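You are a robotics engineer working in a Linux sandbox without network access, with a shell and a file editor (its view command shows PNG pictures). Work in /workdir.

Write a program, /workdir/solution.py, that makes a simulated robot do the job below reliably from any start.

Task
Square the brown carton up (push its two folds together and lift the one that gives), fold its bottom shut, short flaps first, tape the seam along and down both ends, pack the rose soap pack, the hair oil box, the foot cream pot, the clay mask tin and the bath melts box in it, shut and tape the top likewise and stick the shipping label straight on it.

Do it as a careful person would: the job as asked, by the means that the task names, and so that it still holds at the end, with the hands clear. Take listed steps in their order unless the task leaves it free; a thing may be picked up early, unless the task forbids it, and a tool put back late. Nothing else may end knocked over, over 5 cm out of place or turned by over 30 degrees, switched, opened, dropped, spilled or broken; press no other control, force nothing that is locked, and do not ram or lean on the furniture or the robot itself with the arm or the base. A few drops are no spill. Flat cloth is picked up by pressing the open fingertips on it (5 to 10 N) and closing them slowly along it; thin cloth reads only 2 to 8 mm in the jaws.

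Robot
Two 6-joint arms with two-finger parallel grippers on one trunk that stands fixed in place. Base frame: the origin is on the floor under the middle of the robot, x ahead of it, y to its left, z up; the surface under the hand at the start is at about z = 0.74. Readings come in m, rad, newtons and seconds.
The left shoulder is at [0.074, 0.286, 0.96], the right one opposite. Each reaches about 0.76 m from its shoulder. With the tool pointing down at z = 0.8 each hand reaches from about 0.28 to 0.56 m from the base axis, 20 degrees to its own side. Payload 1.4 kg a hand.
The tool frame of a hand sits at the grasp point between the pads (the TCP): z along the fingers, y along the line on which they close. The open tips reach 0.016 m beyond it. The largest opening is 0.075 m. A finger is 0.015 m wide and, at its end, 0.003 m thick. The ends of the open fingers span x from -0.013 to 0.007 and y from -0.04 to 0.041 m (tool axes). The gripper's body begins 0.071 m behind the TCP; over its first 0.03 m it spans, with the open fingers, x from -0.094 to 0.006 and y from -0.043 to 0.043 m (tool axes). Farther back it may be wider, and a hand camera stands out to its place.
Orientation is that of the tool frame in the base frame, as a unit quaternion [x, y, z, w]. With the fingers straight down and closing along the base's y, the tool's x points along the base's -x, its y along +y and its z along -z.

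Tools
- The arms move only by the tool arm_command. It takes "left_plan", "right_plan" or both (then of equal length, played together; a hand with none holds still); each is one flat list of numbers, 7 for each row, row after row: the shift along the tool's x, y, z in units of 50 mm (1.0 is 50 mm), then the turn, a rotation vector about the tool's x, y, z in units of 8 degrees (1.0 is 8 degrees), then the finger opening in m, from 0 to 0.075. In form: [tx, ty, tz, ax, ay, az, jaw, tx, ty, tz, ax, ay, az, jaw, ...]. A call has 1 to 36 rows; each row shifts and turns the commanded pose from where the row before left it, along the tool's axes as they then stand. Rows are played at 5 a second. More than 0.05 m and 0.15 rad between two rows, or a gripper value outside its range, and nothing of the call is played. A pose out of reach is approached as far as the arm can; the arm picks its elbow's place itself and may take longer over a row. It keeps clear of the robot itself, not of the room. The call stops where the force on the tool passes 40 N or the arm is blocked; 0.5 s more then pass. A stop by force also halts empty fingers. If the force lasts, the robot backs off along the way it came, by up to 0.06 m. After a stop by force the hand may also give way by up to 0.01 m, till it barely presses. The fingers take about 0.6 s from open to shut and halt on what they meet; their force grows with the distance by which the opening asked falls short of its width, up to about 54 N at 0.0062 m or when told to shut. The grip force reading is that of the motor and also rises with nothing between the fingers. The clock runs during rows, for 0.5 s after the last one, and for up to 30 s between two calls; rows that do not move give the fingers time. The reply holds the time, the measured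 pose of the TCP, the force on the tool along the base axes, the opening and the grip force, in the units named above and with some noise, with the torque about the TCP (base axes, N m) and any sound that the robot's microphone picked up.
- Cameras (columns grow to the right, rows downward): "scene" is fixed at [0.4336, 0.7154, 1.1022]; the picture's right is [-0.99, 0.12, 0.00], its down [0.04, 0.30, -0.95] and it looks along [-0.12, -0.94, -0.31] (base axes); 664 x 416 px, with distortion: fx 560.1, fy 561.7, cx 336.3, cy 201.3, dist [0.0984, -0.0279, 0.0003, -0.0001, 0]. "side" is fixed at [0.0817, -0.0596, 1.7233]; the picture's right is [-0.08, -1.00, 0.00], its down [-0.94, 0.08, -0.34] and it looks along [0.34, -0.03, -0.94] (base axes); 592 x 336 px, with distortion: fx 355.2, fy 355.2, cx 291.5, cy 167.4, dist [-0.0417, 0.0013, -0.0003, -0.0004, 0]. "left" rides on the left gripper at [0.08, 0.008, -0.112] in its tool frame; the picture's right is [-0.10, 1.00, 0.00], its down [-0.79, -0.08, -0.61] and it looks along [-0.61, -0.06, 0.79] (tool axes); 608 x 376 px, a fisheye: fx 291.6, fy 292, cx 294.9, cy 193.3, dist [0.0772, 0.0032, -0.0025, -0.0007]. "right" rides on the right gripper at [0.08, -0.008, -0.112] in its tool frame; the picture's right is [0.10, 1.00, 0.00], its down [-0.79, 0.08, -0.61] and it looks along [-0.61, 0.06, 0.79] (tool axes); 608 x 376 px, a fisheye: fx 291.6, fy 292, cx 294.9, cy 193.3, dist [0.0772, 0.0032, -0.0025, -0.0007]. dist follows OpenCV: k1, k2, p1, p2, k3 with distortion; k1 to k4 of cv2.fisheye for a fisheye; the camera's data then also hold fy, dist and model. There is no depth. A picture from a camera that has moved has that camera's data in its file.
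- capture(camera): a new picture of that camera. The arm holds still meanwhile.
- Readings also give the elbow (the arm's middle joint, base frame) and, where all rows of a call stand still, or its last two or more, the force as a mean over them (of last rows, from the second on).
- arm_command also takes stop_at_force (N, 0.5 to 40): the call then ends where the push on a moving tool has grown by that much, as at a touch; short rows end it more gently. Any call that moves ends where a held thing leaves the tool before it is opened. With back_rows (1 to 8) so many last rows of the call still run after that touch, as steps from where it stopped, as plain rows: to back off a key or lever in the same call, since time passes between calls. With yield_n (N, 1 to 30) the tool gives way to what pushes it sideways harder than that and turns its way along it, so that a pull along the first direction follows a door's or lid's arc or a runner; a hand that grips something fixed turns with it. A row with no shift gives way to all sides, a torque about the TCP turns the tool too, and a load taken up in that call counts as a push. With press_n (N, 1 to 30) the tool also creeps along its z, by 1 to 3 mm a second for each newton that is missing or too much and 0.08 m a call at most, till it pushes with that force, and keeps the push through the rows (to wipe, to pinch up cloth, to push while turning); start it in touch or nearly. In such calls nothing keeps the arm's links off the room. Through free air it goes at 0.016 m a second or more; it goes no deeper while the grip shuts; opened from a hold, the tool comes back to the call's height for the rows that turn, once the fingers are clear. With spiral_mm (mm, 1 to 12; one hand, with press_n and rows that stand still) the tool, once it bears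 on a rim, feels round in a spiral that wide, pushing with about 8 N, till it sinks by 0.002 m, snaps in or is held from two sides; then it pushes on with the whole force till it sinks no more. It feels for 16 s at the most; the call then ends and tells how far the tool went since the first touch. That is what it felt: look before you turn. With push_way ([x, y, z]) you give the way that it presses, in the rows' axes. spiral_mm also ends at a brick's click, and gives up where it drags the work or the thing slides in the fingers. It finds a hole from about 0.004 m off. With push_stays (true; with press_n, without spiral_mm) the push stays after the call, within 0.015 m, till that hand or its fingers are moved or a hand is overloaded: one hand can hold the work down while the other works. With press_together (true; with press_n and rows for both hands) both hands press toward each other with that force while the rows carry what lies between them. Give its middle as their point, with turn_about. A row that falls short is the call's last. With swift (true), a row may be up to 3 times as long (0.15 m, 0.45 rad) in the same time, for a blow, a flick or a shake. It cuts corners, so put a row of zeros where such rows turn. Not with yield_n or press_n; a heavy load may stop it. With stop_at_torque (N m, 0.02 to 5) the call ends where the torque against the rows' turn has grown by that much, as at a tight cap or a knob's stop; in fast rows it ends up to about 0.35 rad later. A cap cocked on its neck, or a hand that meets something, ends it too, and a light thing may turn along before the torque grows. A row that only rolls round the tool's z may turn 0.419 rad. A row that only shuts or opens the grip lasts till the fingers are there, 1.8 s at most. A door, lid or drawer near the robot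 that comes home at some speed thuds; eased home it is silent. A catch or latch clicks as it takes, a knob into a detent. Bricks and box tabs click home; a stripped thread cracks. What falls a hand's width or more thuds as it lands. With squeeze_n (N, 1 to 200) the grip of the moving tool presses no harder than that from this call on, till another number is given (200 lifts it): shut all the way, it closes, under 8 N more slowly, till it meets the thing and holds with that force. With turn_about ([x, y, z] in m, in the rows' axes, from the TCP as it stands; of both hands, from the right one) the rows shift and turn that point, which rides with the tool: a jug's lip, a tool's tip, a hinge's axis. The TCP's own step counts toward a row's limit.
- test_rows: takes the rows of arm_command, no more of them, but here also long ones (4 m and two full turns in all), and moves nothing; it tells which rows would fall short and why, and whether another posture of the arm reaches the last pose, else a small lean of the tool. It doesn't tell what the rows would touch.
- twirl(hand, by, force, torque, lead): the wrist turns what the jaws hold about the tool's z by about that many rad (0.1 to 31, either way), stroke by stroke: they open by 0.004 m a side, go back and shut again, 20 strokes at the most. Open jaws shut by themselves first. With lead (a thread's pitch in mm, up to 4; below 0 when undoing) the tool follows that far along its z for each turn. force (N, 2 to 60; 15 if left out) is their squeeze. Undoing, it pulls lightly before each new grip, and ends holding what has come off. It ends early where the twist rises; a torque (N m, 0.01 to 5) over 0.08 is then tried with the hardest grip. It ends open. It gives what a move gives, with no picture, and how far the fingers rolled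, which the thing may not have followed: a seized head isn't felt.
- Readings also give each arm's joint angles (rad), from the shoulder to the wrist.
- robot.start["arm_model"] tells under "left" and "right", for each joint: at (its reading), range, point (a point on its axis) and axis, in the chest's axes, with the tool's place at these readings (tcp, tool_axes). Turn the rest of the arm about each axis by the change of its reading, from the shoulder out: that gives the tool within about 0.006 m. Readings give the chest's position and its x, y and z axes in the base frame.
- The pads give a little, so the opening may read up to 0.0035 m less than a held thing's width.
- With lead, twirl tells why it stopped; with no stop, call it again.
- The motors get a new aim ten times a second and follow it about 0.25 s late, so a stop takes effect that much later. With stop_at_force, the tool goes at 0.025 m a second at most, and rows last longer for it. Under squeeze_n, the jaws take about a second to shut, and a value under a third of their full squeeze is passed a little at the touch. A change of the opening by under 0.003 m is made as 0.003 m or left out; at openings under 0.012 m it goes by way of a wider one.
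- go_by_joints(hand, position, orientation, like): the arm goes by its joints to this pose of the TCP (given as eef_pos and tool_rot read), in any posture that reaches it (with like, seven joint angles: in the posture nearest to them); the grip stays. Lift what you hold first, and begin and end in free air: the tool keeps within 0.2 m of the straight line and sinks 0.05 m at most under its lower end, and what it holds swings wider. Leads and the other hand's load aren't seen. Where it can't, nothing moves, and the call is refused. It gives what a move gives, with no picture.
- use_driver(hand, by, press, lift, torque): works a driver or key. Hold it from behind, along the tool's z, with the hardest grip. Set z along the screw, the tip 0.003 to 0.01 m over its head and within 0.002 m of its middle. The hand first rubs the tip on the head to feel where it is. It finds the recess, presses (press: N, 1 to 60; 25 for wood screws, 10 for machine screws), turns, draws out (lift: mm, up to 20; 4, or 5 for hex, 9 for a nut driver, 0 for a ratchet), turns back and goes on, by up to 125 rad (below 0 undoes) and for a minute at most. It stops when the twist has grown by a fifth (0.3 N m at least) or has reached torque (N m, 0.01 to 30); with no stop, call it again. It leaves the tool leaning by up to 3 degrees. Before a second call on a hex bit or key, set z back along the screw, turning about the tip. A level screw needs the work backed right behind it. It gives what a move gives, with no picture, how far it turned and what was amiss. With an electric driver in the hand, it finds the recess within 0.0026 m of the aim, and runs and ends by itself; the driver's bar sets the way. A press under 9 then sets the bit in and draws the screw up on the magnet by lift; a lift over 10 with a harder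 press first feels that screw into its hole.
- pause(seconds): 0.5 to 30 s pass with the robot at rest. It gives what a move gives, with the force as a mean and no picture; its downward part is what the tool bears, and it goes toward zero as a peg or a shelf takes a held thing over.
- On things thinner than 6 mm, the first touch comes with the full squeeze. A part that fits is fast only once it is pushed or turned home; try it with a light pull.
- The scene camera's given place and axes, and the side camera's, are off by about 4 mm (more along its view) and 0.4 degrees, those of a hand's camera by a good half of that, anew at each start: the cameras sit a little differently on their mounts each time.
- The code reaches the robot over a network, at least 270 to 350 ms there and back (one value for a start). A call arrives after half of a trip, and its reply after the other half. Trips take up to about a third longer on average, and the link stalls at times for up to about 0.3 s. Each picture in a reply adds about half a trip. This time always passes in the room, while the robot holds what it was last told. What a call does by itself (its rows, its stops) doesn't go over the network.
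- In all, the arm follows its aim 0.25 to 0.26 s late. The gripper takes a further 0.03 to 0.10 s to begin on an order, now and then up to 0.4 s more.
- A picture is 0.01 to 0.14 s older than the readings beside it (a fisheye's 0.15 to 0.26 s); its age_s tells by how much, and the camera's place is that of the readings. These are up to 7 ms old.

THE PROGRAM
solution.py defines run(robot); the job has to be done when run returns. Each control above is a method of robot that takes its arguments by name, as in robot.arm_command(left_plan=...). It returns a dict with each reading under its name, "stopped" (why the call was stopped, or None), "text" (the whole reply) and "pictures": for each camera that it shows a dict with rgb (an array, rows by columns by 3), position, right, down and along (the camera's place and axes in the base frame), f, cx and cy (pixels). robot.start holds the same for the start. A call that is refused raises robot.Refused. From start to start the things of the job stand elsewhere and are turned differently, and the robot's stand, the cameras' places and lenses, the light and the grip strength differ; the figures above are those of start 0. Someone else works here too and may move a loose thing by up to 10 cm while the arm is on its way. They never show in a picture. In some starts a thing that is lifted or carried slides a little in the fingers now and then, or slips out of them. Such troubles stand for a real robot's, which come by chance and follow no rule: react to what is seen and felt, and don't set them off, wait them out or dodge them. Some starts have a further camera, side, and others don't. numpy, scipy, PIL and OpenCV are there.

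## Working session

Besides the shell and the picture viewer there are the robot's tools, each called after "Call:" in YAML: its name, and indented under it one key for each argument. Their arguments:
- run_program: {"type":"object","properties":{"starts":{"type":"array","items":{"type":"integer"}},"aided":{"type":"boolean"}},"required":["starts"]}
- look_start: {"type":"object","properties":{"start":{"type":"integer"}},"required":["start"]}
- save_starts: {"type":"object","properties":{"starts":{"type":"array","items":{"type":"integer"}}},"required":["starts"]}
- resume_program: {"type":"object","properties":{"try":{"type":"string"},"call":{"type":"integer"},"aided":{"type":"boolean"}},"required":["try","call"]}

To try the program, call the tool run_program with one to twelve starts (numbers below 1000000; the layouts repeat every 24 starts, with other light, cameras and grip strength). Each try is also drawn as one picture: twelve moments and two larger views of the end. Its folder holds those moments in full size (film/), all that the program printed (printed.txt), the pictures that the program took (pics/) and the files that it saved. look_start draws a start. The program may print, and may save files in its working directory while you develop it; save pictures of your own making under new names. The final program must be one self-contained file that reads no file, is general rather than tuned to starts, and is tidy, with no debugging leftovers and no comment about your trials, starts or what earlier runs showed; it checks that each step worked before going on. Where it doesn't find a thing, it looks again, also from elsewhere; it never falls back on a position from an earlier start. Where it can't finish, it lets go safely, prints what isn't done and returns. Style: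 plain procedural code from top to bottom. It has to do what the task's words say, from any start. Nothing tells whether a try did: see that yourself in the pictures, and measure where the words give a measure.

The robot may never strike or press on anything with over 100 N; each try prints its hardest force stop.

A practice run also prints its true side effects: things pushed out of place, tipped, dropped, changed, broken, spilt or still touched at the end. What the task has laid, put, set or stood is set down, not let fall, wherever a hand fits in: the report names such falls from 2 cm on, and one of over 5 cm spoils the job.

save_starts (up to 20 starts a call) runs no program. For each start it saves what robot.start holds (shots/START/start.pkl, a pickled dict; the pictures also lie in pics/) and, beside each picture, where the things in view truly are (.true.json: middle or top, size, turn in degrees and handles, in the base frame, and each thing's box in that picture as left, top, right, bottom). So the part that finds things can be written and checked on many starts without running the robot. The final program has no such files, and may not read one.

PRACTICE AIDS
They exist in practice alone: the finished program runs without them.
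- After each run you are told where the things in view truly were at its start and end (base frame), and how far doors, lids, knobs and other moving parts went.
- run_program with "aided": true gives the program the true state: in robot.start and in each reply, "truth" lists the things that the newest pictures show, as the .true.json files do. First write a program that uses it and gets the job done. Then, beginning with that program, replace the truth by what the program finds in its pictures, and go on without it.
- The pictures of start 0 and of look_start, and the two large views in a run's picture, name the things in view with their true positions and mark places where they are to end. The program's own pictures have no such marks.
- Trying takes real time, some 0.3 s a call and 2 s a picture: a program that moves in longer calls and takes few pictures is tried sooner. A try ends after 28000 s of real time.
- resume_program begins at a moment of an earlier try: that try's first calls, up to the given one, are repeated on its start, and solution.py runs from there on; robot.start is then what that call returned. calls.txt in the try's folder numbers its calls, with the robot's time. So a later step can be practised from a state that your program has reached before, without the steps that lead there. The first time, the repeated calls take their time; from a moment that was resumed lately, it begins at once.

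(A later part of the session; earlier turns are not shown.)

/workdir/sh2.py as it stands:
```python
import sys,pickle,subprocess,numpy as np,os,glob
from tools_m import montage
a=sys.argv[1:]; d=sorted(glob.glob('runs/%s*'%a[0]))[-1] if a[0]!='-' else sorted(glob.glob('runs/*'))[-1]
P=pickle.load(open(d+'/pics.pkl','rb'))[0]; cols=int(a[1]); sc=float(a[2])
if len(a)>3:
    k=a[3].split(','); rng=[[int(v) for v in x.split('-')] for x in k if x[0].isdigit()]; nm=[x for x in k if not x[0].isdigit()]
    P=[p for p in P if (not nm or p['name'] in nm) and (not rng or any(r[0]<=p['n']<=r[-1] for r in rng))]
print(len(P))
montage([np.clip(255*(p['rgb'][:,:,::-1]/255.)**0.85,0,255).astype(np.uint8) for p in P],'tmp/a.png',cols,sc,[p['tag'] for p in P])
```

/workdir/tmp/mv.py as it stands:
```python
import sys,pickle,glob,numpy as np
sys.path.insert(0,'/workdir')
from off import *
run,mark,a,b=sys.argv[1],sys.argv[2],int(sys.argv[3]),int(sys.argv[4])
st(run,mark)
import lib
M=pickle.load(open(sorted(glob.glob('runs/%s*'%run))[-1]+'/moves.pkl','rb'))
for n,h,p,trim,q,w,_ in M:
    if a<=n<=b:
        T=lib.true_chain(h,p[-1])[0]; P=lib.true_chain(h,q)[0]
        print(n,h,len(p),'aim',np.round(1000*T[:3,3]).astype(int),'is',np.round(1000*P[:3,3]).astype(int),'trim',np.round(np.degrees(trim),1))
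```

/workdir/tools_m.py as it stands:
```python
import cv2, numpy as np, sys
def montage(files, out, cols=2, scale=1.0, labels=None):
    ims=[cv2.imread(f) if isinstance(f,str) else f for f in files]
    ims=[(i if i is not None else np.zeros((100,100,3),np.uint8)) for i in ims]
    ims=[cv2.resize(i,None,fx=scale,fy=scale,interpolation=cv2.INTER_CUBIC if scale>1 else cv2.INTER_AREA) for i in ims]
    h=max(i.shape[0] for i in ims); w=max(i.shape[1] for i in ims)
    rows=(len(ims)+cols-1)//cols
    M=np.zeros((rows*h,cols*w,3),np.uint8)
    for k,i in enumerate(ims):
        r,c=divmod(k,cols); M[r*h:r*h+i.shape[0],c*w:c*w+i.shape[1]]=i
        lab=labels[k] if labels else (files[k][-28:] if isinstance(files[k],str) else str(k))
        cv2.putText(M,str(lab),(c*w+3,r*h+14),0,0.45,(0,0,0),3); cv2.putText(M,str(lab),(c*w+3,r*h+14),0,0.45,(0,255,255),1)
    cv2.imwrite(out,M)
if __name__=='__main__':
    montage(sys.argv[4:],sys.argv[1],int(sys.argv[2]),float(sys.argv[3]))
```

```bash
cd /workdir; grep -v "^travel\|roll \|calibrate\|choose" runs/113_start78/log.txt | awk "/^== 10 /{p=1} p" | cut -c1-190 | head -60; python3 tmp/mv.py 113_start78 10 575 590; python3 sh2.py 113_start78 3 0.7 572-592
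```

```text
== 10 at call 572 t=1108 pack the foot cream pot
pack clay mask tin [0 8] 0.017 ('shift_good', 'left', array([ 0.394,  0.014, 30.   ]))
   seen clay mask tin [ 0.543  0.064 -0.   ] edges 0.65 err 0 1 yaw -20.0
   [584] STOPPED stopped in row 4 (left hand): the held thing left the tool; the commanded pose is now the measured o
TROUBLE [586] a thing has slipped from the fingers
   seen [  0.451  -0.25  -60.039  90.013  -1.829 -36.842 -17.68  -40.798] 0.77 err 0 -1 yaw -0.0 sh 89 bT=-4 lT=-39 rT=-35
pack clay mask tin [0 8] 0.017 ('shift_good', 'left', array([  0.394,   0.014, 240.   ]))
   seen clay mask tin [ 0.545  0.064 -0.2  ] edges 0.14 err -35 -30 yaw -31.2
   seen clay mask tin [ 0.557  0.07  -0.2  ] edges 0.17 err -23 -24 yaw -31.2
   seen clay mask tin [0.581 0.094 0.   ] 0.45 err 1 0 yaw -31.0
   seen clay mask tin [0.581 0.094 0.   ] 0.45 err 1 0 yaw -31.0
   seen clay mask tin [ 0.544  0.059 -0.2  ] edges 0.18 err -36 -35 yaw -31.2
   seen clay mask tin [ 0.543  0.056 -0.2  ] edges 0.21 err -37 -38 yaw -31.2
   seen clay mask tin [0.583 0.095 0.   ] 0.66 err 3 1 yaw -31.0
TROUBLE [599] the clay mask tin has been moved to a tight place
   seen [  0.451  -0.25  -59.977  90.057  -1.062 -37.29  -17.679 -40.411] 0.76 err 0 -1 yaw 0.0 sh 89 bT=-4 lT=-39 rT=-35
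pack clay mask tin [0 8] 0.007 ('shift_good', 'left', array([  0.394,   0.014, 330.   ]))
   seen clay mask tin [ 0.578  0.093 -0.2  ] edges 0.68 err -2 -1 yaw -31.2
   [613] STOPPED stopped in row 4 (left hand): the held thing left the tool; the commanded pose is now the measured o
TROUBLE [615] a thing has slipped from the fingers
   seen [  0.451  -0.251 -60.091  89.909  -1.68  -36.377 -17.466 -40.631] 0.76 err 1 -1 yaw -0.1 sh 89 bT=-4 lT=-39 rT=-35
pack clay mask tin [0 8] 0.008 ('shift_good', 'left', array([  0.394,   0.014, 330.   ]))
   seen clay mask tin [ 0.569  0.081 -0.105] edges 0.26 err 0 -44 yaw -19.1
   seen clay mask tin [ 0.554  0.09  -0.105] edges 0.25 err -15 -35 yaw -19.1
   seen clay mask tin [ 0.58   0.128 -0.   ] 0.30 err 11 3 yaw -19.0
   seen clay mask tin [ 0.584  0.143 -0.   ] 0.33 err 15 18 yaw -19.0
   seen clay mask tin [ 0.576  0.09  -0.105] edges 0.25 err 7 -35 yaw -19.1
   seen clay mask tin [ 0.555  0.095 -0.105] edges 0.26 err -14 -30 yaw -19.1
   seen clay mask tin [0.584 0.122 0.   ] 0.45 err 15 -3 yaw -19.0
   seen clay mask tin [0.584 0.122 0.   ] 0.46 err 15 -3 yaw -19.0
TROUBLE [628] the clay mask tin has been moved to a tight place
   seen [  0.451  -0.251 -60.046  89.856  -1.746 -36.528 -17.69  -40.706] 0.77 err 1 -1 yaw -0.0 sh 89 bT=-4 lT=-39 rT=-35
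pack clay mask tin [0 8] 0.006 ('drag_good', 'left', array([ 0.584,  0.032, -0.105]))
   seen clay mask tin [ 0.577  0.12  -0.105] edges 0.39 err 8 -5 yaw -19.1
   seen clay mask tin [ 0.574  0.111 -0.105] edges 0.48 err 5 -14 yaw -19.1
   seen clay mask tin [0.572 0.116 0.   ] 0.42 err 3 -9 yaw -19.0
   seen clay mask tin [ 0.57   0.121 -0.   ] 0.41 err 1 -4 yaw -19.0
   seen clay mask tin [ 0.579  0.121 -0.105] edges 0.38 err 10 -4 yaw -19.1
   seen clay mask tin [ 0.586  0.12  -0.105] edges 0.41 err 17 -5 yaw -19.1
   seen clay mask tin [0.571 0.123 0.   ] 0.37 err 2 -2 yaw -19.0
   seen clay mask tin [ 0.581  0.122 -0.   ] 0.42 err 12 -3 yaw -19.0
   seen clay mask tin [ 0.579  0.121 -0.105] edges 0.39 err 10 -4 yaw -19.1
   seen clay mask tin [ 0.579  0.121 -0.105] edges 0.40 err 10 -4 yaw -19.1
   seen clay mask tin [0.571 0.122 0.   ] 0.34 err 2 -3 yaw -19.0
   seen clay mask tin [ 0.582  0.131 -0.   ] 0.34 err 13 6 yaw -19.0
   seen clay mask tin [ 0.579  0.121 -0.105] edges 0.38 err 10 -4 yaw -19.1
   seen clay mask tin [ 0.579  0.121 -0.105] edges 0.39 err 10 -4 yaw -19.1
   seen clay mask tin [ 0.573  0.121 -0.   ] 0.34 err 4 -4 yaw -19.0
   seen clay mask tin [ 0.574  0.123 -0.   ] 0.35 err 5 -2 yaw -19.0
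TROUBLE [654] the clay mask tin is not seen
   seen [  0.451  -0.251 -60.054  89.845  -1.045 -36.325 -17.661 -40.753] 0.74 err 1 -1 yaw -0.1 sh 89 bT=-4 lT=-39 rT=-35
pack clay mask tin [0 8] 0.006 ('drag_good', 'left', array([ 0.584,  0.032, -0.105]))
   seen clay mask tin [ 0.578  0.122 -0.105] edges 0.40 err 9 -3 yaw -19.1
   seen clay mask tin [ 0.574  0.111 -0.105] edges 0.44 err 5 -14 yaw -19.1
   seen clay mask tin [ 0.572  0.119 -0.   ] 0.38 err 3 -6 yaw -19.0
   seen clay mask tin [ 0.57   0.123 -0.   ] 0.42 err 1 -2 yaw -19.0
   seen clay mask tin [ 0.582  0.121 -0.105] edges 0.40 err 13 -4 yaw -19.1
   seen clay mask tin [ 0.583  0.12  -0.105] edges 0.41 err 14 -5 yaw -19.1
   seen clay mask tin [0.581 0.121 0.   ] 0.41 err 12 -4 yaw -19.0
   seen clay mask tin [0.581 0.121 0.   ] 0.42 err 12 -4 yaw -19.0
578 left 2 aim [532  60 823] is [527  58 825] trim [-0.1  0.3 -0.5  1.  -0.8 -0.1]
579 left 2 aim [532  60 823] is [532  59 822] trim [-0.2  0.3  0.3 -0.7  0.2  0.2]
580 left 4 aim [539  62 766] is [538  65 766] trim [-0.2  0.3  0.3 -0.7  0.2  0.2]
581 left 2 aim [539  62 766] is [540  62 765] trim [-0.   0.4  0.3 -1.2  0.2 -0.1]
582 left 2 aim [539  62 766] is [541  61 766] trim [ 0.1  0.2  0.3 -0.7  0.3 -0.3]
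584 left 4 aim [529  59 854] is [537  57 852] trim [ 0.1  0.2  0.3 -0.7  0.3 -0.3]
587 left 21 aim [ 240  420 1030] is [ 243  421 1031] trim [0. 0. 0. 0. 0. 0.]
590 left 21 aim [529  54 854] is [531  52 855] trim [0. 0. 0. 0. 0. 0.]
7
```

View /workdir/tmp/a.png

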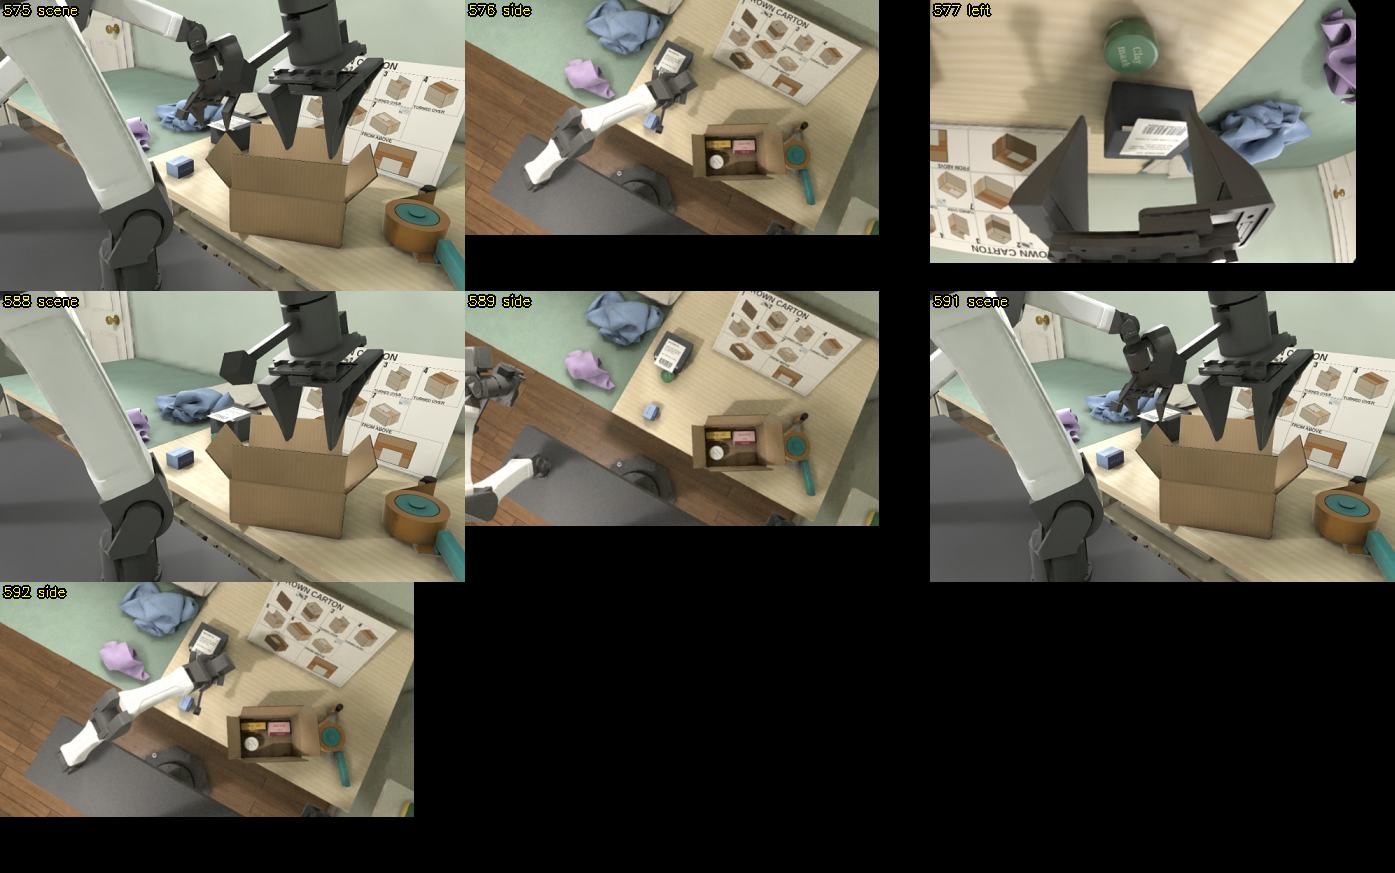

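```bash
cd /workdir; cat src/dev.py | head -60; grep -n "GOODS = " -A8 src/p*.py | head -12; for d in runs/11[13]_start*; do echo $d $(grep -c "held thing left" $d/log.txt) $(grep -B6 "held thing left" $d/log.txt | grep -o "seen [a-z ]* \[[^]]*\]\|row [0-9]* ([a-z]*\|^ *\[[0-9]*\]" | tr -s ' ' | tr '\n' ' '); done | cut -c1-330
```

```text
# ---- development aids
import builtins, pickle, os, time, json
np.set_printoptions(precision=3, suppress=True, linewidth=200)
D = dict(n=0, pics=[], truth={}, quiet=False)
def log(*a):
    if D.get('stdout'): builtins.print(*a)
    elif not D['quiet']:
        with open('log.txt', 'a') as f: builtins.print(*a, file=f)
def show(tag=''):
    log('[%d] %s t=%.0f' % (D['n'], tag, S['reading']['t']), *['| %s %d %d %d F %d %d %d w%.1f' % (h[0], *np.round(pose(h)[:3, 3] * 1000), *np.round(force(h)), width(h) * 1000) for h in HANDS])
def keep_pic(pic):
    pic['n'] = D['n']; pic['truth'] = dict(D['truth']); pic['tag'] = '%d %s' % (D['n'], pic['name'])
    D['pics'].append({k: v for k, v in pic.items() if k not in ('tone', 'free')})
def keep_move(paths, done):
    for h, p in paths.items(): D.setdefault('moves', []).append((D['n'], h, np.array(p[:done + 35]), S['trim'][h].copy(), joints(h), S['weight'][h], D.get('want')))
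def check_path(hand, q, room):
    if room.min() < 0: log('   UNREACHABLE', hand, np.round(np.degrees(q[room.argmin()])), '%.2f' % room.min())
    g = ball_gap(arm_balls(hand, q[-1:]), arm_balls(OTHER[hand], joints_for(OTHER[hand], S['aim'][OTHER[hand]])[0])).min()
    if g < 0.005: log('   CLOSE arms %.3f' % g)
class Proxy:
    def __init__(s, r): s.r = r; s.start = r.start; s.Refused = r.Refused; s.take(r.start)
    def take(s, r):
        if 'truth' in r:
            if D.get('tn') != D['n'] - 1: D['truth'] = {}
            D['truth'] = {**D['truth'], **{t['name']: t for t in r['truth']}}; D['tn'] = D['n']; D.setdefault('seen', {}).update(D['truth'])
    def __getattr__(s, name):
        def f(**kw):
            r = getattr(s.r, name)(**kw); D['n'] += 1
            if name == 'capture': s.take(r)
            if r.get('stopped'): log('   [%d] STOPPED' % D['n'], 'touch' if 'as was asked' in r['stopped'] else r['stopped'][:100])
            h = [l[:260] for l in r.get('text', '').splitlines() if name != 'capture' and not l.startswith(('t:', 'left_', 'right_', 'chest', 'stops so', 'stopped')) and 'joints allow' not in l and not l.startswith('hardest press') and not l.startswith('heard: rip')]
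            if h: log('   [%d]' % D['n'], *h)
            return r
        return f
def save_pics():
    pickle.dump((D['pics'], plain()), open('pics.pkl', 'wb')); pickle.dump(D.get('moves'), open('moves.pkl', 'wb'))
def mark(name, words=''):
    if words: D['k'] = int(name) + 1
    elif 'k' in D: name += str(D['k'])
    log('== %s at call %d t=%.0f %s' % (name, D['n'], S['reading']['t'], words))
    pickle.dump((plain(), {k: v for k, v in D.items() if k not in ('pics', 'moves')}), open('mark_%s.pkl' % name, 'wb'))
def restore(robot, folder, name):
    s, d = pickle.load(open('%s/mark_%s.pkl' % (folder, name), 'rb')); S.clear(); S.update(s); D.update(d); S['robot'] = Proxy(robot); S.setdefault('load', None); S.setdefault('lost', None); S.setdefault('taped', False); S.setdefault('room', []); S.setdefault('weight', dict.fromkeys(HANDS, (0 * Z, Z))); S['shape'] = globals().get(S.get('shape'))
def start_no():
    return int(os.getcwd().split('start')[-1].split('_')[0])
def shear_now(T):
    for k in('right','left','back'):
        if 'brown carton %s wall'%k in T: a=T['brown carton %s wall'%k]['now']; return 180-a if k=='back' else a
    return 0
def compare(v):
    T=D['truth']; c=T.get('brown carton'); out=''
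    if c:
        p=np.array(c['centre'])
        if S['shape'] is standing: p=p+(0.07675*turn(Z,c['yaw']+shear_now(T))[:,0] if not S['lower'][0] else -0.07675*turn(Z,v[2]+180-shear_now(T))[:,0])
        out='err %d %d yaw %.1f' % (*np.round((v[:2]-p[:2])*1000), wrap(v[2]-c['yaw'],180))
    return out+' sh %d'%shear_now(T)+angles(T)
def angles(T):
    return ''.join(' %s%s=%d'%(k[13],k[13:].split()[1][0].upper(),t['now']) for k,t in sorted(T.items()) if 'flap' in k and abs(t['now'])>2 and abs(t['now']-90)>1.5)
def tru(cam='scene'):
    S['robot'].capture(camera=cam); T=D['truth']; c=T.get('brown carton',{})
src/p6_things.py:11:GOODS = {
src/p6_things.py-12-    "rose soap pack": ((0.078, 0.05, 0.028), False, [((0.1, 0.07, -0.17), (0.6, 0.06, 0.07)),
src/p6_things.py-13-                                                     ((-0.7, 0.45, -0.25), (0.6, 0.2, 0.12))]),
src/p6_things.py-14-    "hair oil box": ((0.092, 0.034, 0.034), False, [((-0.15, 0.07, 0.45), (0.7, 0.09, 0.16)),
src/p6_things.py-15-                                                    ((-1.25, 0.23, 0.21), (0.35, 0.06, 0.09))]),
src/p6_things.py-16-    "foot cream pot": ((0.05, 0.05, 0.038), True, [((0.3, -0.07, -0.18), (0.4, 0.06, 0.09)),
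src/p6_things.py-17-                                                   ((-0.4, -0.07, -0.1), (0.2, 0.03, 0.04))]),
src/p6_things.py-18-    "clay mask tin": ((0.054, 0.054, 0.028), True, [((-0.5, -0.39, 0.08), (0.6, 0.12, 0.13))]),
src/p6_things.py-19-    "bath melts box": ((0.056, 0.046, 0.036), False, [((-0.4, -0.22, -0.39), (0.8, 0.07, 0.11))])}
runs/111_start55 0
runs/111_start57 2 [130] row 2 (left [389] row 2 (left
runs/111_start64 1 [332] [332] [333] [344] row 4 (right
runs/111_start67 2 [158] row 2 (left [478] [478] [479] [490] row 3 (right
runs/111_start68 2 [398] row 2 (left seen clay mask tin [ 0.412 0.253 -0. ] [603] row 4 (left
runs/111_start70 0
runs/111_start72 1 [787] [788] [789] [790] [792] row 34 (right
runs/111_start73 2 [141] row 2 (left [412] row 2 (left
runs/111_start80 1 [163] row 2 (left
runs/111_start82 0
runs/111_start84 1 seen bath melts box [ 0.634 -0.062 251.347] seen bath melts box [ 0.624 -0.059 251.373] [626] row 4 (right
runs/111_start87 0
runs/113_start74 0
runs/113_start75 1 [387] row 3 (left
runs/113_start76 1 [179] row 2 (left
runs/113_start77 0
runs/113_start78 4 [397] row 2 (left seen clay mask tin [ 0.543 0.064 -0. ] [584] row 4 (left seen clay mask tin [ 0.578 0.093 -0.2 ] [613] row 4 (left seen clay mask tin [ 0.571 0.041 -0.105] seen clay mask tin [ 0.566 0.041 -0.105] seen clay mask tin [ 0.566 0.041 -0.105] [699] row 4 (left
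runs/113_start83 1 [121] row 2 (left
runs/113_start85 0
runs/113_start86 1 [390] row 3 (left
runs/113_start89 2 seen rose soap pack [ 0.303 -0.029 107.592] [480] row 4 (left seen foot cream pot [ 0.28 -0.024 30. ] [599] row 1 (right
runs/113_start90 1 [392] row 3 (left
runs/113_start93 3 [119] row 3 (left seen rose soap pack [ 0.282 0.244 89.262] [443] row 6 (right seen foot cream pot [ 0.379 0.225 -0. ] [604] row 4 (right
runs/113_start95 0
```

```bash
cd /workdir; cat src/p3_motion.py; sed -n 575,590p runs/113_start78/calls.txt | cut -c1-250
```

```text
# -------------------------------------------------------------------- motion

def joints(hand):
    reading = S["reading"]
    T = frame(reading[hand + "_eef_pos"],
              Rotation.from_quat(reading[hand + "_tool_rot"]).as_matrix())
    return solve_arm(hand, T)[0]


def pose(hand):
    return true_chain(hand, joints(hand))[0]


def pushing_point(hand, point, push):
    """Where a point of the tool frame truly is while it pushes, and the arm bends."""
    q = joints(hand)
    bent = np.radians(np.r_[0, S["fault"][hand][18:23]]) * STIFFNESS * giving(hand, q, push, point)
    return apply(true_chain(hand, q - bent)[0], point)


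def width(hand):
    return S["reading"][hand + "_width"]


def force(hand):
    return np.array(S["reading"][hand + "_force"])


def strain(hand):
    """How far a hand is from where it has been told to be. The robot gives that aim up from 0.12 m on."""
    return apart(S["sent"][hand], chain(hand, joints(hand))[0])[0]


def holds_gun():
    return S["load"] is not None and S["load"][0] == "gun"


def rebase(hand):
    """Take the place where the arm stands as the place where it should be."""
    S["aim"][hand] = pose(hand)
    S["trim"][hand] = np.zeros(6)


def note(reply):
    S["reading"] = reply
    S["heard"] += [line for line in reply["text"].splitlines() if line.startswith("heard")]


def stand_still(hand):
    """Tell an arm to be just where it is, so that it is known what it has been told."""
    reading = S["reading"]
    S["sent"][hand] = chain(hand, joints(hand))[0]
    with contextlib.suppress(S["robot"].Refused):
        note(S["robot"].go_by_joints(hand=hand, position=reading[hand + "_eef_pos"],
                                     orientation=reading[hand + "_tool_rot"],
                                     like=reading[hand + "_joint angles"]))


def after_stop(moving):
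    """A stop makes both arms give up their aims. One that was at rest takes its own up again."""
    for hand in HANDS:
        stand_still(hand)
    for hand in HANDS:
        if hand not in moving and apart(S["aim"][hand], pose(hand))[0] > 0.005:
            goal, S["aim"][hand] = S["aim"][hand], pose(hand)
            move(**{hand: goal})


def relieve():
    for hand in HANDS:
        if strain(hand) > 0.118:
            rebase(hand)
            stand_still(hand)
            raise Failed("the %s arm is held up" % hand)


def false_alarm(why, hands):
    """A flap that slides in the fingers is not lost, a stretched arm misreads its force,
    and a row that falls a little short is good enough."""
    if not why:
        return max(map(float, re.findall(r"short by ([\d.]+) m", S["reading"]["text"])), default=1) < 0.013
    if "left the tool" in why:
        return S["load"] is None
    return "its limit" in why and any(solve_arm(hand, pose(hand))[1] < 0.025 for hand in hands)


def play(paths, persist=False, **options):
    """Run through joint readings, row by row. Tells whether all rows were played."""
    done, total, alarms = 0, len(next(iter(paths.values()))), 0
    while done < total:
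        rows = {}
        for hand, path in paths.items():
            q = np.array(path[done:done + 35])
            q += S["trim"][hand] + giving(hand, q, *S["weight"][hand])
            poses = list(chain(hand, np.clip(q, LOWEST + 0.005, HIGHEST - 0.005))[0])
            rows[hand + "_plan"] = []
            for T in poses:
                step = inverse(S["sent"][hand]) @ T
                shift = step[:3, 3] / 0.05
                spin = Rotation.from_matrix(step[:3, :3]).as_rotvec(degrees=True) / 8
                shift, spin = (v / max(1, np.linalg.norm(v) / 0.995) for v in (shift, spin))
                rows[hand + "_plan"] += [*shift.tolist(), *spin.tolist(), S["jaw"][hand]]
                S["sent"][hand] = S["sent"][hand] @ nudge(np.r_[shift * 0.05, spin * 8])
        note(S["robot"].arm_command(**rows, **options))
        why = S["reading"]["stopped"] or ""
        #D keep_move(paths, done)
        if not why and "out of reach" not in S["reading"]["text"]:
            done += len(poses)
            relieve()
            continue
        alarms += 1
        goes_on = false_alarm(why, paths) and alarms <= (3 if why else 10)
        row = int(re.search(r"row (\d+)", (why or S["reading"]["text"]) + " row 1")[1])
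        done += max(1, min(len(poses) - 1, row - bool(why)))
        if not goes_on:
            for hand in paths:
                rebase(hand)
        if why:
            after_stop(paths)
        else:
            for hand in paths:
                stand_still(hand)
        if not goes_on:
            if "left the tool" in why:
                raise Slipped("a thing has slipped from the fingers")
            if "its limit" in why and not persist:
                raise Failed("an arm is held up")
            return False
    return True


def move(left=None, right=None, step=0.025, **options):
    """Move one hand or both in straight lines through a pose or a list of poses."""
    ways = {hand: np.reshape(way, (-1, 4, 4))
            for hand, way in zip(HANDS, (left, right)) if way is not None}
    dense, starts = {hand: [] for hand in ways}, dict(S["aim"])
    for goals in zip(*ways.values()):
        sizes = np.array([apart(S["aim"][h], T) for h, T in zip(ways, goals)])
        rows = int((sizes / [step, min(6, step * 400)]).max()) + 1
        for hand, T in zip(ways, goals):
            dense[hand] += [blend(S["aim"][hand], T, (k + 1) / rows) for k in range(rows)]
            S["aim"][hand] = T
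    paths = {}
    for hand, poses in dense.items():
        q, room = joints_for(hand, np.array(poses))
        #D check_path(hand, q, room)
        if room.min() < -0.25:
            S["aim"].update(starts)
            raise Failed("a place is out of reach of the %s arm" % hand)
        paths[hand] = np.clip(q, LOWEST, HIGHEST)
    return play(paths, holds_gun(), **options)


def settle(*hands, within=0.0015):
    """In free air, trim the joints' aims until the hands are where they should be."""
    for _ in range(2):
        paths = {}
        for hand in hands:
            distance, angle = apart(pose(hand), S["aim"][hand])
            if distance > within or angle > 1.2:
                q = joints_for(hand, S["aim"][hand])[0]
                trim = S["trim"][hand] + 0.8 * (q - joints(hand))
                S["trim"][hand] = np.clip(trim, -0.04, 0.04)
                paths[hand] = [q, q]
        if paths:
            play(paths, persist=True)


def go(hand, way, **options):
    """Move in straight lines to a free place and arrive there exactly."""
    done = move(**{hand: way}, **options)
    if done:
        settle(hand)
    return done


def slide(hand, by, **options):
    return move(**{hand: shifted(S["aim"][hand], by)}, **options)


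def touch(hand, point, R, spot=(0, 0), push=None):
    """The pose that puts a spot of the fingers' end on a point, and makes it push."""
    T = tip_at(point, R, *spot)
    return T if push is None else loaded(hand, T, push, point)


def reaching(hand, point, R, spot=(0, 0), push=None):
    """As touch, but leaning about the line of the fingertips as far as the reach asks."""
    leans = np.arange(-40, 41)
    options = turn(R[:, 1], leans) @ R
    room = joints_for(hand, tip_at(point, options, *spot))[1]
    best = np.argmax(np.minimum(room, 0.1) - 0.001 * np.abs(leans))
    return touch(hand, point, options[best], spot, push)


def feel(hand, way, push=7):
    """Go along a way until something is touched. Tells whether it was."""
    return not slide(hand, way, step=0.005, stop_at_force=push)


def grip(hand, opening, squeeze=200):
    S["jaw"][hand] = opening
    note(S["robot"].arm_command(**{hand + "_plan": [0.0] * 6 + [opening]}, squeeze_n=squeeze))
    if S["reading"]["stopped"]:
        rebase(hand)
        after_stop([hand])


def shut_empty(hand):
    """Shut the fingers, drawing them back from anything that they catch."""
    before = S["jaw"][hand]
    for _ in range(3):
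        grip(hand, 0.0)
        if width(hand) < 0.0012:
            return
        #D log("   CAUGHT", hand, width(hand))
        grip(hand, before)
        slide(hand, -0.03 * S["aim"][hand][:3, 2])
    raise Failed("the %s fingers do not shut" % hand)


def carry(hand, balls=None, newtons=0.0, middle=Z):
    """Note what a hand holds: its balls, its weight and its middle in the tool frame."""
    S["held"][hand], S["weight"][hand] = balls, (newtons * Z, middle)


def wait(seconds):
    note(S["robot"].pause(seconds=seconds))


def joint_line(hand, a, b):
    """Postures from a to b, close enough together to be rows."""
    steps = np.diff(chain(hand, np.linspace(a, b, 21))[0], axis=0)
    shift = np.linalg.norm(steps[:, :3, 3], axis=1).max()
    spin = np.linalg.norm(steps[:, :3, :3], axis=(1, 2)).max() / np.sqrt(2)
    rows = max(20 * shift / 0.035, 20 * spin / 0.135, np.abs(b - a).max() / 0.13)
    return np.linspace(a, b, int(rows) + 2)[1:]


def plan(hand, start, goal, opening, skip):
    """Corner postures of a free way, found by growing a tree from each end."""
    ends = np.array([start, goal])
    tight = clearance(hand, ends, opening, skip) - 0.003

    def free(a, b):
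        q = joint_line(hand, a, b)
        needed = (tight + 0.04 * cdist(q, ends)).min(1)
        return (clearance(hand, q, opening, skip) > np.minimum(needed, 0.025)).all()

    def way_back(tree, k):
        return [] if k is None else [tree[k][0]] + way_back(tree, tree[k][1])

    def nearest(tree, q):
        return int(cdist([q], [node for node, _ in tree]).argmin())

    random = np.random.default_rng(0)
    trees = [[(start, None)], [(goal, None)]]
    way = [start, goal] if free(start, goal) else None
    for k in range(1500):
        if way:
            break
        mine, theirs = trees[k % 2], trees[1 - k % 2]
        middle = start + (goal - start) * random.random() - [0, 0.15, 0.1, 0, 0, 0]
        sample = np.clip(random.normal(middle, 0.3 + k / 1500), LOWEST + 0.05, HIGHEST - 0.05)
        sample[2] = max(sample[2], 0.4)
        i = nearest(mine, sample)
        towards = sample - mine[i][0]
        q = mine[i][0] + towards * min(1, random.uniform(0.1, 0.8) / np.linalg.norm(towards))
        if free(mine[i][0], q):
            mine.append((q, i))
            j = nearest(theirs, q)
            if free(q, theirs[j][0]):
                way = way_back(mine, len(mine) - 1)[::-1] + way_back(theirs, j)
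                way = way[::-1] if k % 2 else way
    if not way:
        raise Failed("no free way for the %s arm" % hand)
    corners = [0]
    while corners[-1] < len(way) - 1:
        i = corners[-1]
        corners.append(next(j for j in range(len(way) - 1, i, -1)
                            if j == i + 1 or free(way[i], way[j])))
    return [way[i] for i in corners]


def travel(hand, goal, opening=None, skip=(), exact=True):
    """Go round everything to a pose in free air."""
    end, room = joints_for(hand, goal)
    if room < -0.1:
        raise Failed("a place is out of reach of the %s arm" % hand)
    if opening == 0 and S["jaw"][hand] > 0:
        shut_empty(hand)
    widest = max(width(hand), S["jaw"][hand], opening or 0)
    if opening is not None:
        S["jaw"][hand] = opening
    for _ in range(3):
        start = joints_for(hand, S["aim"][hand])[0]
        corners = plan(hand, start, np.clip(end, LOWEST, HIGHEST), widest, skip)
        path = [q for a, b in zip(corners, corners[1:]) for q in (*joint_line(hand, a, b), b)]
        S["aim"][hand] = goal
        #D log("travel", hand, len(corners), "corners", len(path), "rows")
        if play({hand: path}, persist=True):
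            if exact:
                settle(hand)
            return
        slide(hand, 0.02 * Z)
    raise Failed("the %s arm is held up on its way" % hand)


def park(hand):
    """Take a hand out of the way and out of the pictures."""
    T = frame([0.24, 0.42 * SIDE[hand], 1.03], pointing([0.3, 0.1 * SIDE[hand], -1], -X))
    if apart(S["aim"][hand], T)[0] > 0.02:
        travel(hand, T, exact=False)


def begin(robot):
    S.clear()
    S.update(robot=robot, reading=robot.start, heard=[], things={}, room=[], places={},
             sent={}, aim={}, trim={}, mount={}, fixed={}, white={}, load=None, shape=None, taped=False, lost=None,
             fault=dict.fromkeys(robot.start["pictures"], np.zeros(6)),
             jaw=dict.fromkeys(HANDS, OPEN), held=dict.fromkeys(HANDS),
             weight=dict.fromkeys(HANDS, (0 * Z, Z)))
    S["fault"].update(left=USUAL_FAULT, right=USUAL_FAULT)
    for hand in HANDS:
        rebase(hand)
        S["sent"][hand] = chain(hand, joints(hand))[0]
        S["mount"][hand] = inverse(pose(hand)) @ given_frame(robot.start["pictures"][hand])


575 1118.9 s capture
576 1119.5 s capture
577 1120.1 s capture
578 1121.7 s arm_command
579 1122.9 s arm_command
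580 1124.6 s arm_command
581 1125.9 s arm_command
582 1127.1 s arm_command
583 1129.4 s arm_command
584 1132.6 s arm_command
585 1133.7 s go_by_joints
586 1134.7 s go_by_joints
587 1139.9 s arm_command
588 1140.2 s capture
589 1140.8 s capture
590 1149.3 s arm_command
```

```bash
cd /workdir; grep -h "^pack\|^gather" runs/1[01]*_start*/log.txt | grep shift_good | sed 's/\[.*shift_good/ /; s/[0-9.-]* shift_good//; s/array.*//' | tr -d "(',"| tr -s ' '| sort | uniq -c; grep -l "shift_good.*left" runs/11[13]*/log.txt | wc -l; grep -A3 "clay mask tin.*shift_good.*left" runs/11[013]*/log.txt | grep "seen\|STOP" | cut -c1-150;  grep -v "^travel\|roll \|calibrate\|choose" runs/113_start78/log.txt | tail -22 | cut -c1-170; cat runs/113_start78/printed.txt | tail -12 | cut -c1-300; ls runs/113_start78
```

```text
     18 gather bath melts box right 
      4 gather clay mask tin left 
      4 gather clay mask tin right 
      3 gather foot cream pot left 
      4 gather foot cream pot right 
     21 pack bath melts box left 
     11 pack bath melts box right 
     15 pack clay mask tin left 
      3 pack clay mask tin right 
      5 pack foot cream pot left 
     27 pack hair oil box left 
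      3 pack hair oil box right 
     24 pack rose soap pack left 
      2 pack rose soap pack right 
21
runs/110_start54/log.txt-   seen clay mask tin [ 0.545  0.064 -0.   ] edges 0.60 err 2 1 yaw -20.0
runs/111_start64/log.txt-   seen clay mask tin [ 0.488  0.05  -0.   ] edges 0.34 err 1 -14 yaw -8.0
runs/111_start67/log.txt-   seen clay mask tin [ 0.546 -0.088 -0.   ] edges 0.59 err -2 3 yaw -21.0
runs/111_start68/log.txt-   seen clay mask tin [ 0.412  0.253 -0.   ] edges 0.69 err -1 0 yaw 9.0
runs/111_start68/log.txt-   seen clay mask tin [0.418 0.265 0.186] edges 0.70 err -1 -1 yaw 6.2
runs/111_start70/log.txt-   seen clay mask tin [ 0.512 -0.08  -0.   ] edges 0.68 err -2 -1 yaw -0.0
runs/111_start70/log.txt-   seen clay mask tin [ 0.469 -0.075 -0.   ] edges 0.66 err 0 0 yaw 33.0
runs/111_start73/log.txt-   seen clay mask tin [ 0.55  0.03 -0.  ] edges 0.53 err 1 2 yaw -32.0
runs/113_start74/log.txt-   seen clay mask tin [ 0.575 -0.048 -0.   ] edges 0.52 err -2 1 yaw -3.0
runs/113_start75/log.txt-   seen clay mask tin [ 0.454  0.071 -0.   ] edges 0.63 err 0 2 yaw -41.0
runs/113_start78/log.txt-   seen clay mask tin [ 0.543  0.064 -0.   ] edges 0.65 err 0 1 yaw -20.0
runs/113_start78/log.txt-   seen clay mask tin [ 0.545  0.064 -0.2  ] edges 0.14 err -35 -30 yaw -31.2
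runs/113_start78/log.txt-   seen clay mask tin [ 0.557  0.07  -0.2  ] edges 0.17 err -23 -24 yaw -31.2
runs/113_start78/log.txt-   seen clay mask tin [ 0.578  0.093 -0.2  ] edges 0.68 err -2 -1 yaw -31.2
runs/113_start78/log.txt-   seen clay mask tin [ 0.569  0.081 -0.105] edges 0.26 err 0 -44 yaw -19.1
runs/113_start78/log.txt-   seen clay mask tin [ 0.554  0.09  -0.105] edges 0.25 err -15 -35 yaw -19.1
runs/113_start78/log.txt-   seen clay mask tin [ 0.566  0.041 -0.105] edges 0.47 err -3 1 yaw -25.1
runs/113_start78/log.txt-   seen clay mask tin [ 0.566  0.041 -0.105] edges 0.50 err -3 1 yaw -25.1
runs/113_start83/log.txt-   seen clay mask tin [0.436 0.116 0.   ] edges 0.57 err 0 1 yaw 42.0
runs/113_start89/log.txt-   seen clay mask tin [ 0.368 -0.116  0.   ] edges 0.53 err 2 1 yaw -1.0
   seen clay mask tin [ 0.574  0.111 -0.105] edges 0.44 err 5 -14 yaw -19.1
   seen clay mask tin [ 0.572  0.119 -0.   ] 0.38 err 3 -6 yaw -19.0
   seen clay mask tin [ 0.57   0.123 -0.   ] 0.42 err 1 -2 yaw -19.0
   seen clay mask tin [ 0.582  0.121 -0.105] edges 0.40 err 13 -4 yaw -19.1
   seen clay mask tin [ 0.583  0.12  -0.105] edges 0.41 err 14 -5 yaw -19.1
   seen clay mask tin [0.581 0.121 0.   ] 0.41 err 12 -4 yaw -19.0
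   seen clay mask tin [0.581 0.121 0.   ] 0.42 err 12 -4 yaw -19.0
   seen clay mask tin [ 0.581  0.12  -0.105] edges 0.42 err 12 -5 yaw -19.1
   seen clay mask tin [ 0.581  0.12  -0.105] edges 0.44 err 12 -5 yaw -19.1
   seen clay mask tin [0.581 0.121 0.   ] 0.42 err 12 -4 yaw -19.0
   seen clay mask tin [ 0.58   0.128 -0.   ] 0.39 err 11 3 yaw -19.0
   seen clay mask tin [ 0.581  0.121 -0.105] edges 0.42 err 12 -4 yaw -19.1
   seen clay mask tin [ 0.581  0.121 -0.105] edges 0.42 err 12 -4 yaw -19.1
   seen clay mask tin [ 0.573  0.121 -0.   ] 0.37 err 4 -4 yaw -19.0
   seen clay mask tin [ 0.581  0.128 -0.   ] 0.40 err 12 3 yaw -19.0
[683] dragged t=1411 | l 586 74 775 F -4 2 2 w0.0 | r 242 -420 1031 F 0 0 0 w57.0
   seen clay mask tin [ 0.571  0.041 -0.105] edges 0.61 err 2 1 yaw -25.1
pack clay mask tin [0 8] 0.015 ('shift_good', 'left', array([ 0.394, -0.008,  0.   ]))
   seen clay mask tin [ 0.566  0.041 -0.105] edges 0.47 err -3 1 yaw -25.1
   seen clay mask tin [ 0.566  0.041 -0.105] edges 0.50 err -3 1 yaw -25.1
   [699] STOPPED stopped in row 4 (left hand): the held thing left the tool; the commanded pose is now the measured o
TROUBLE [701] a thing has slipped from the fingers
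Trouble: a thing has slipped from the fingers.
Trouble: the clay mask tin has been moved to a tight place.
Trouble: a thing has slipped from the fingers.
Trouble: the clay mask tin has been moved to a tight place.
Trouble: the clay mask tin is not seen.
Trouble: a thing has slipped from the fingers.
Not done: pack the clay mask tin, pack the bath melts box, fold the short top flaps, fold the long top flaps, tape the top, stick the label on, put the tape gun back, draw the hands back.
calls.txt
film
film.png
log.txt
mark_0.pkl
mark_1.pkl
mark_10.pkl
mark_2.pkl
mark_3.pkl
mark_4.pkl
mark_5.pkl
mark_6.pkl
mark_7.pkl
mark_8.pkl
mark_9.pkl
mark_crack2.pkl
mark_end5.pkl
mark_ready5.pkl
moves.pkl
pics
pics.pkl
printed.txt
solution.py
```

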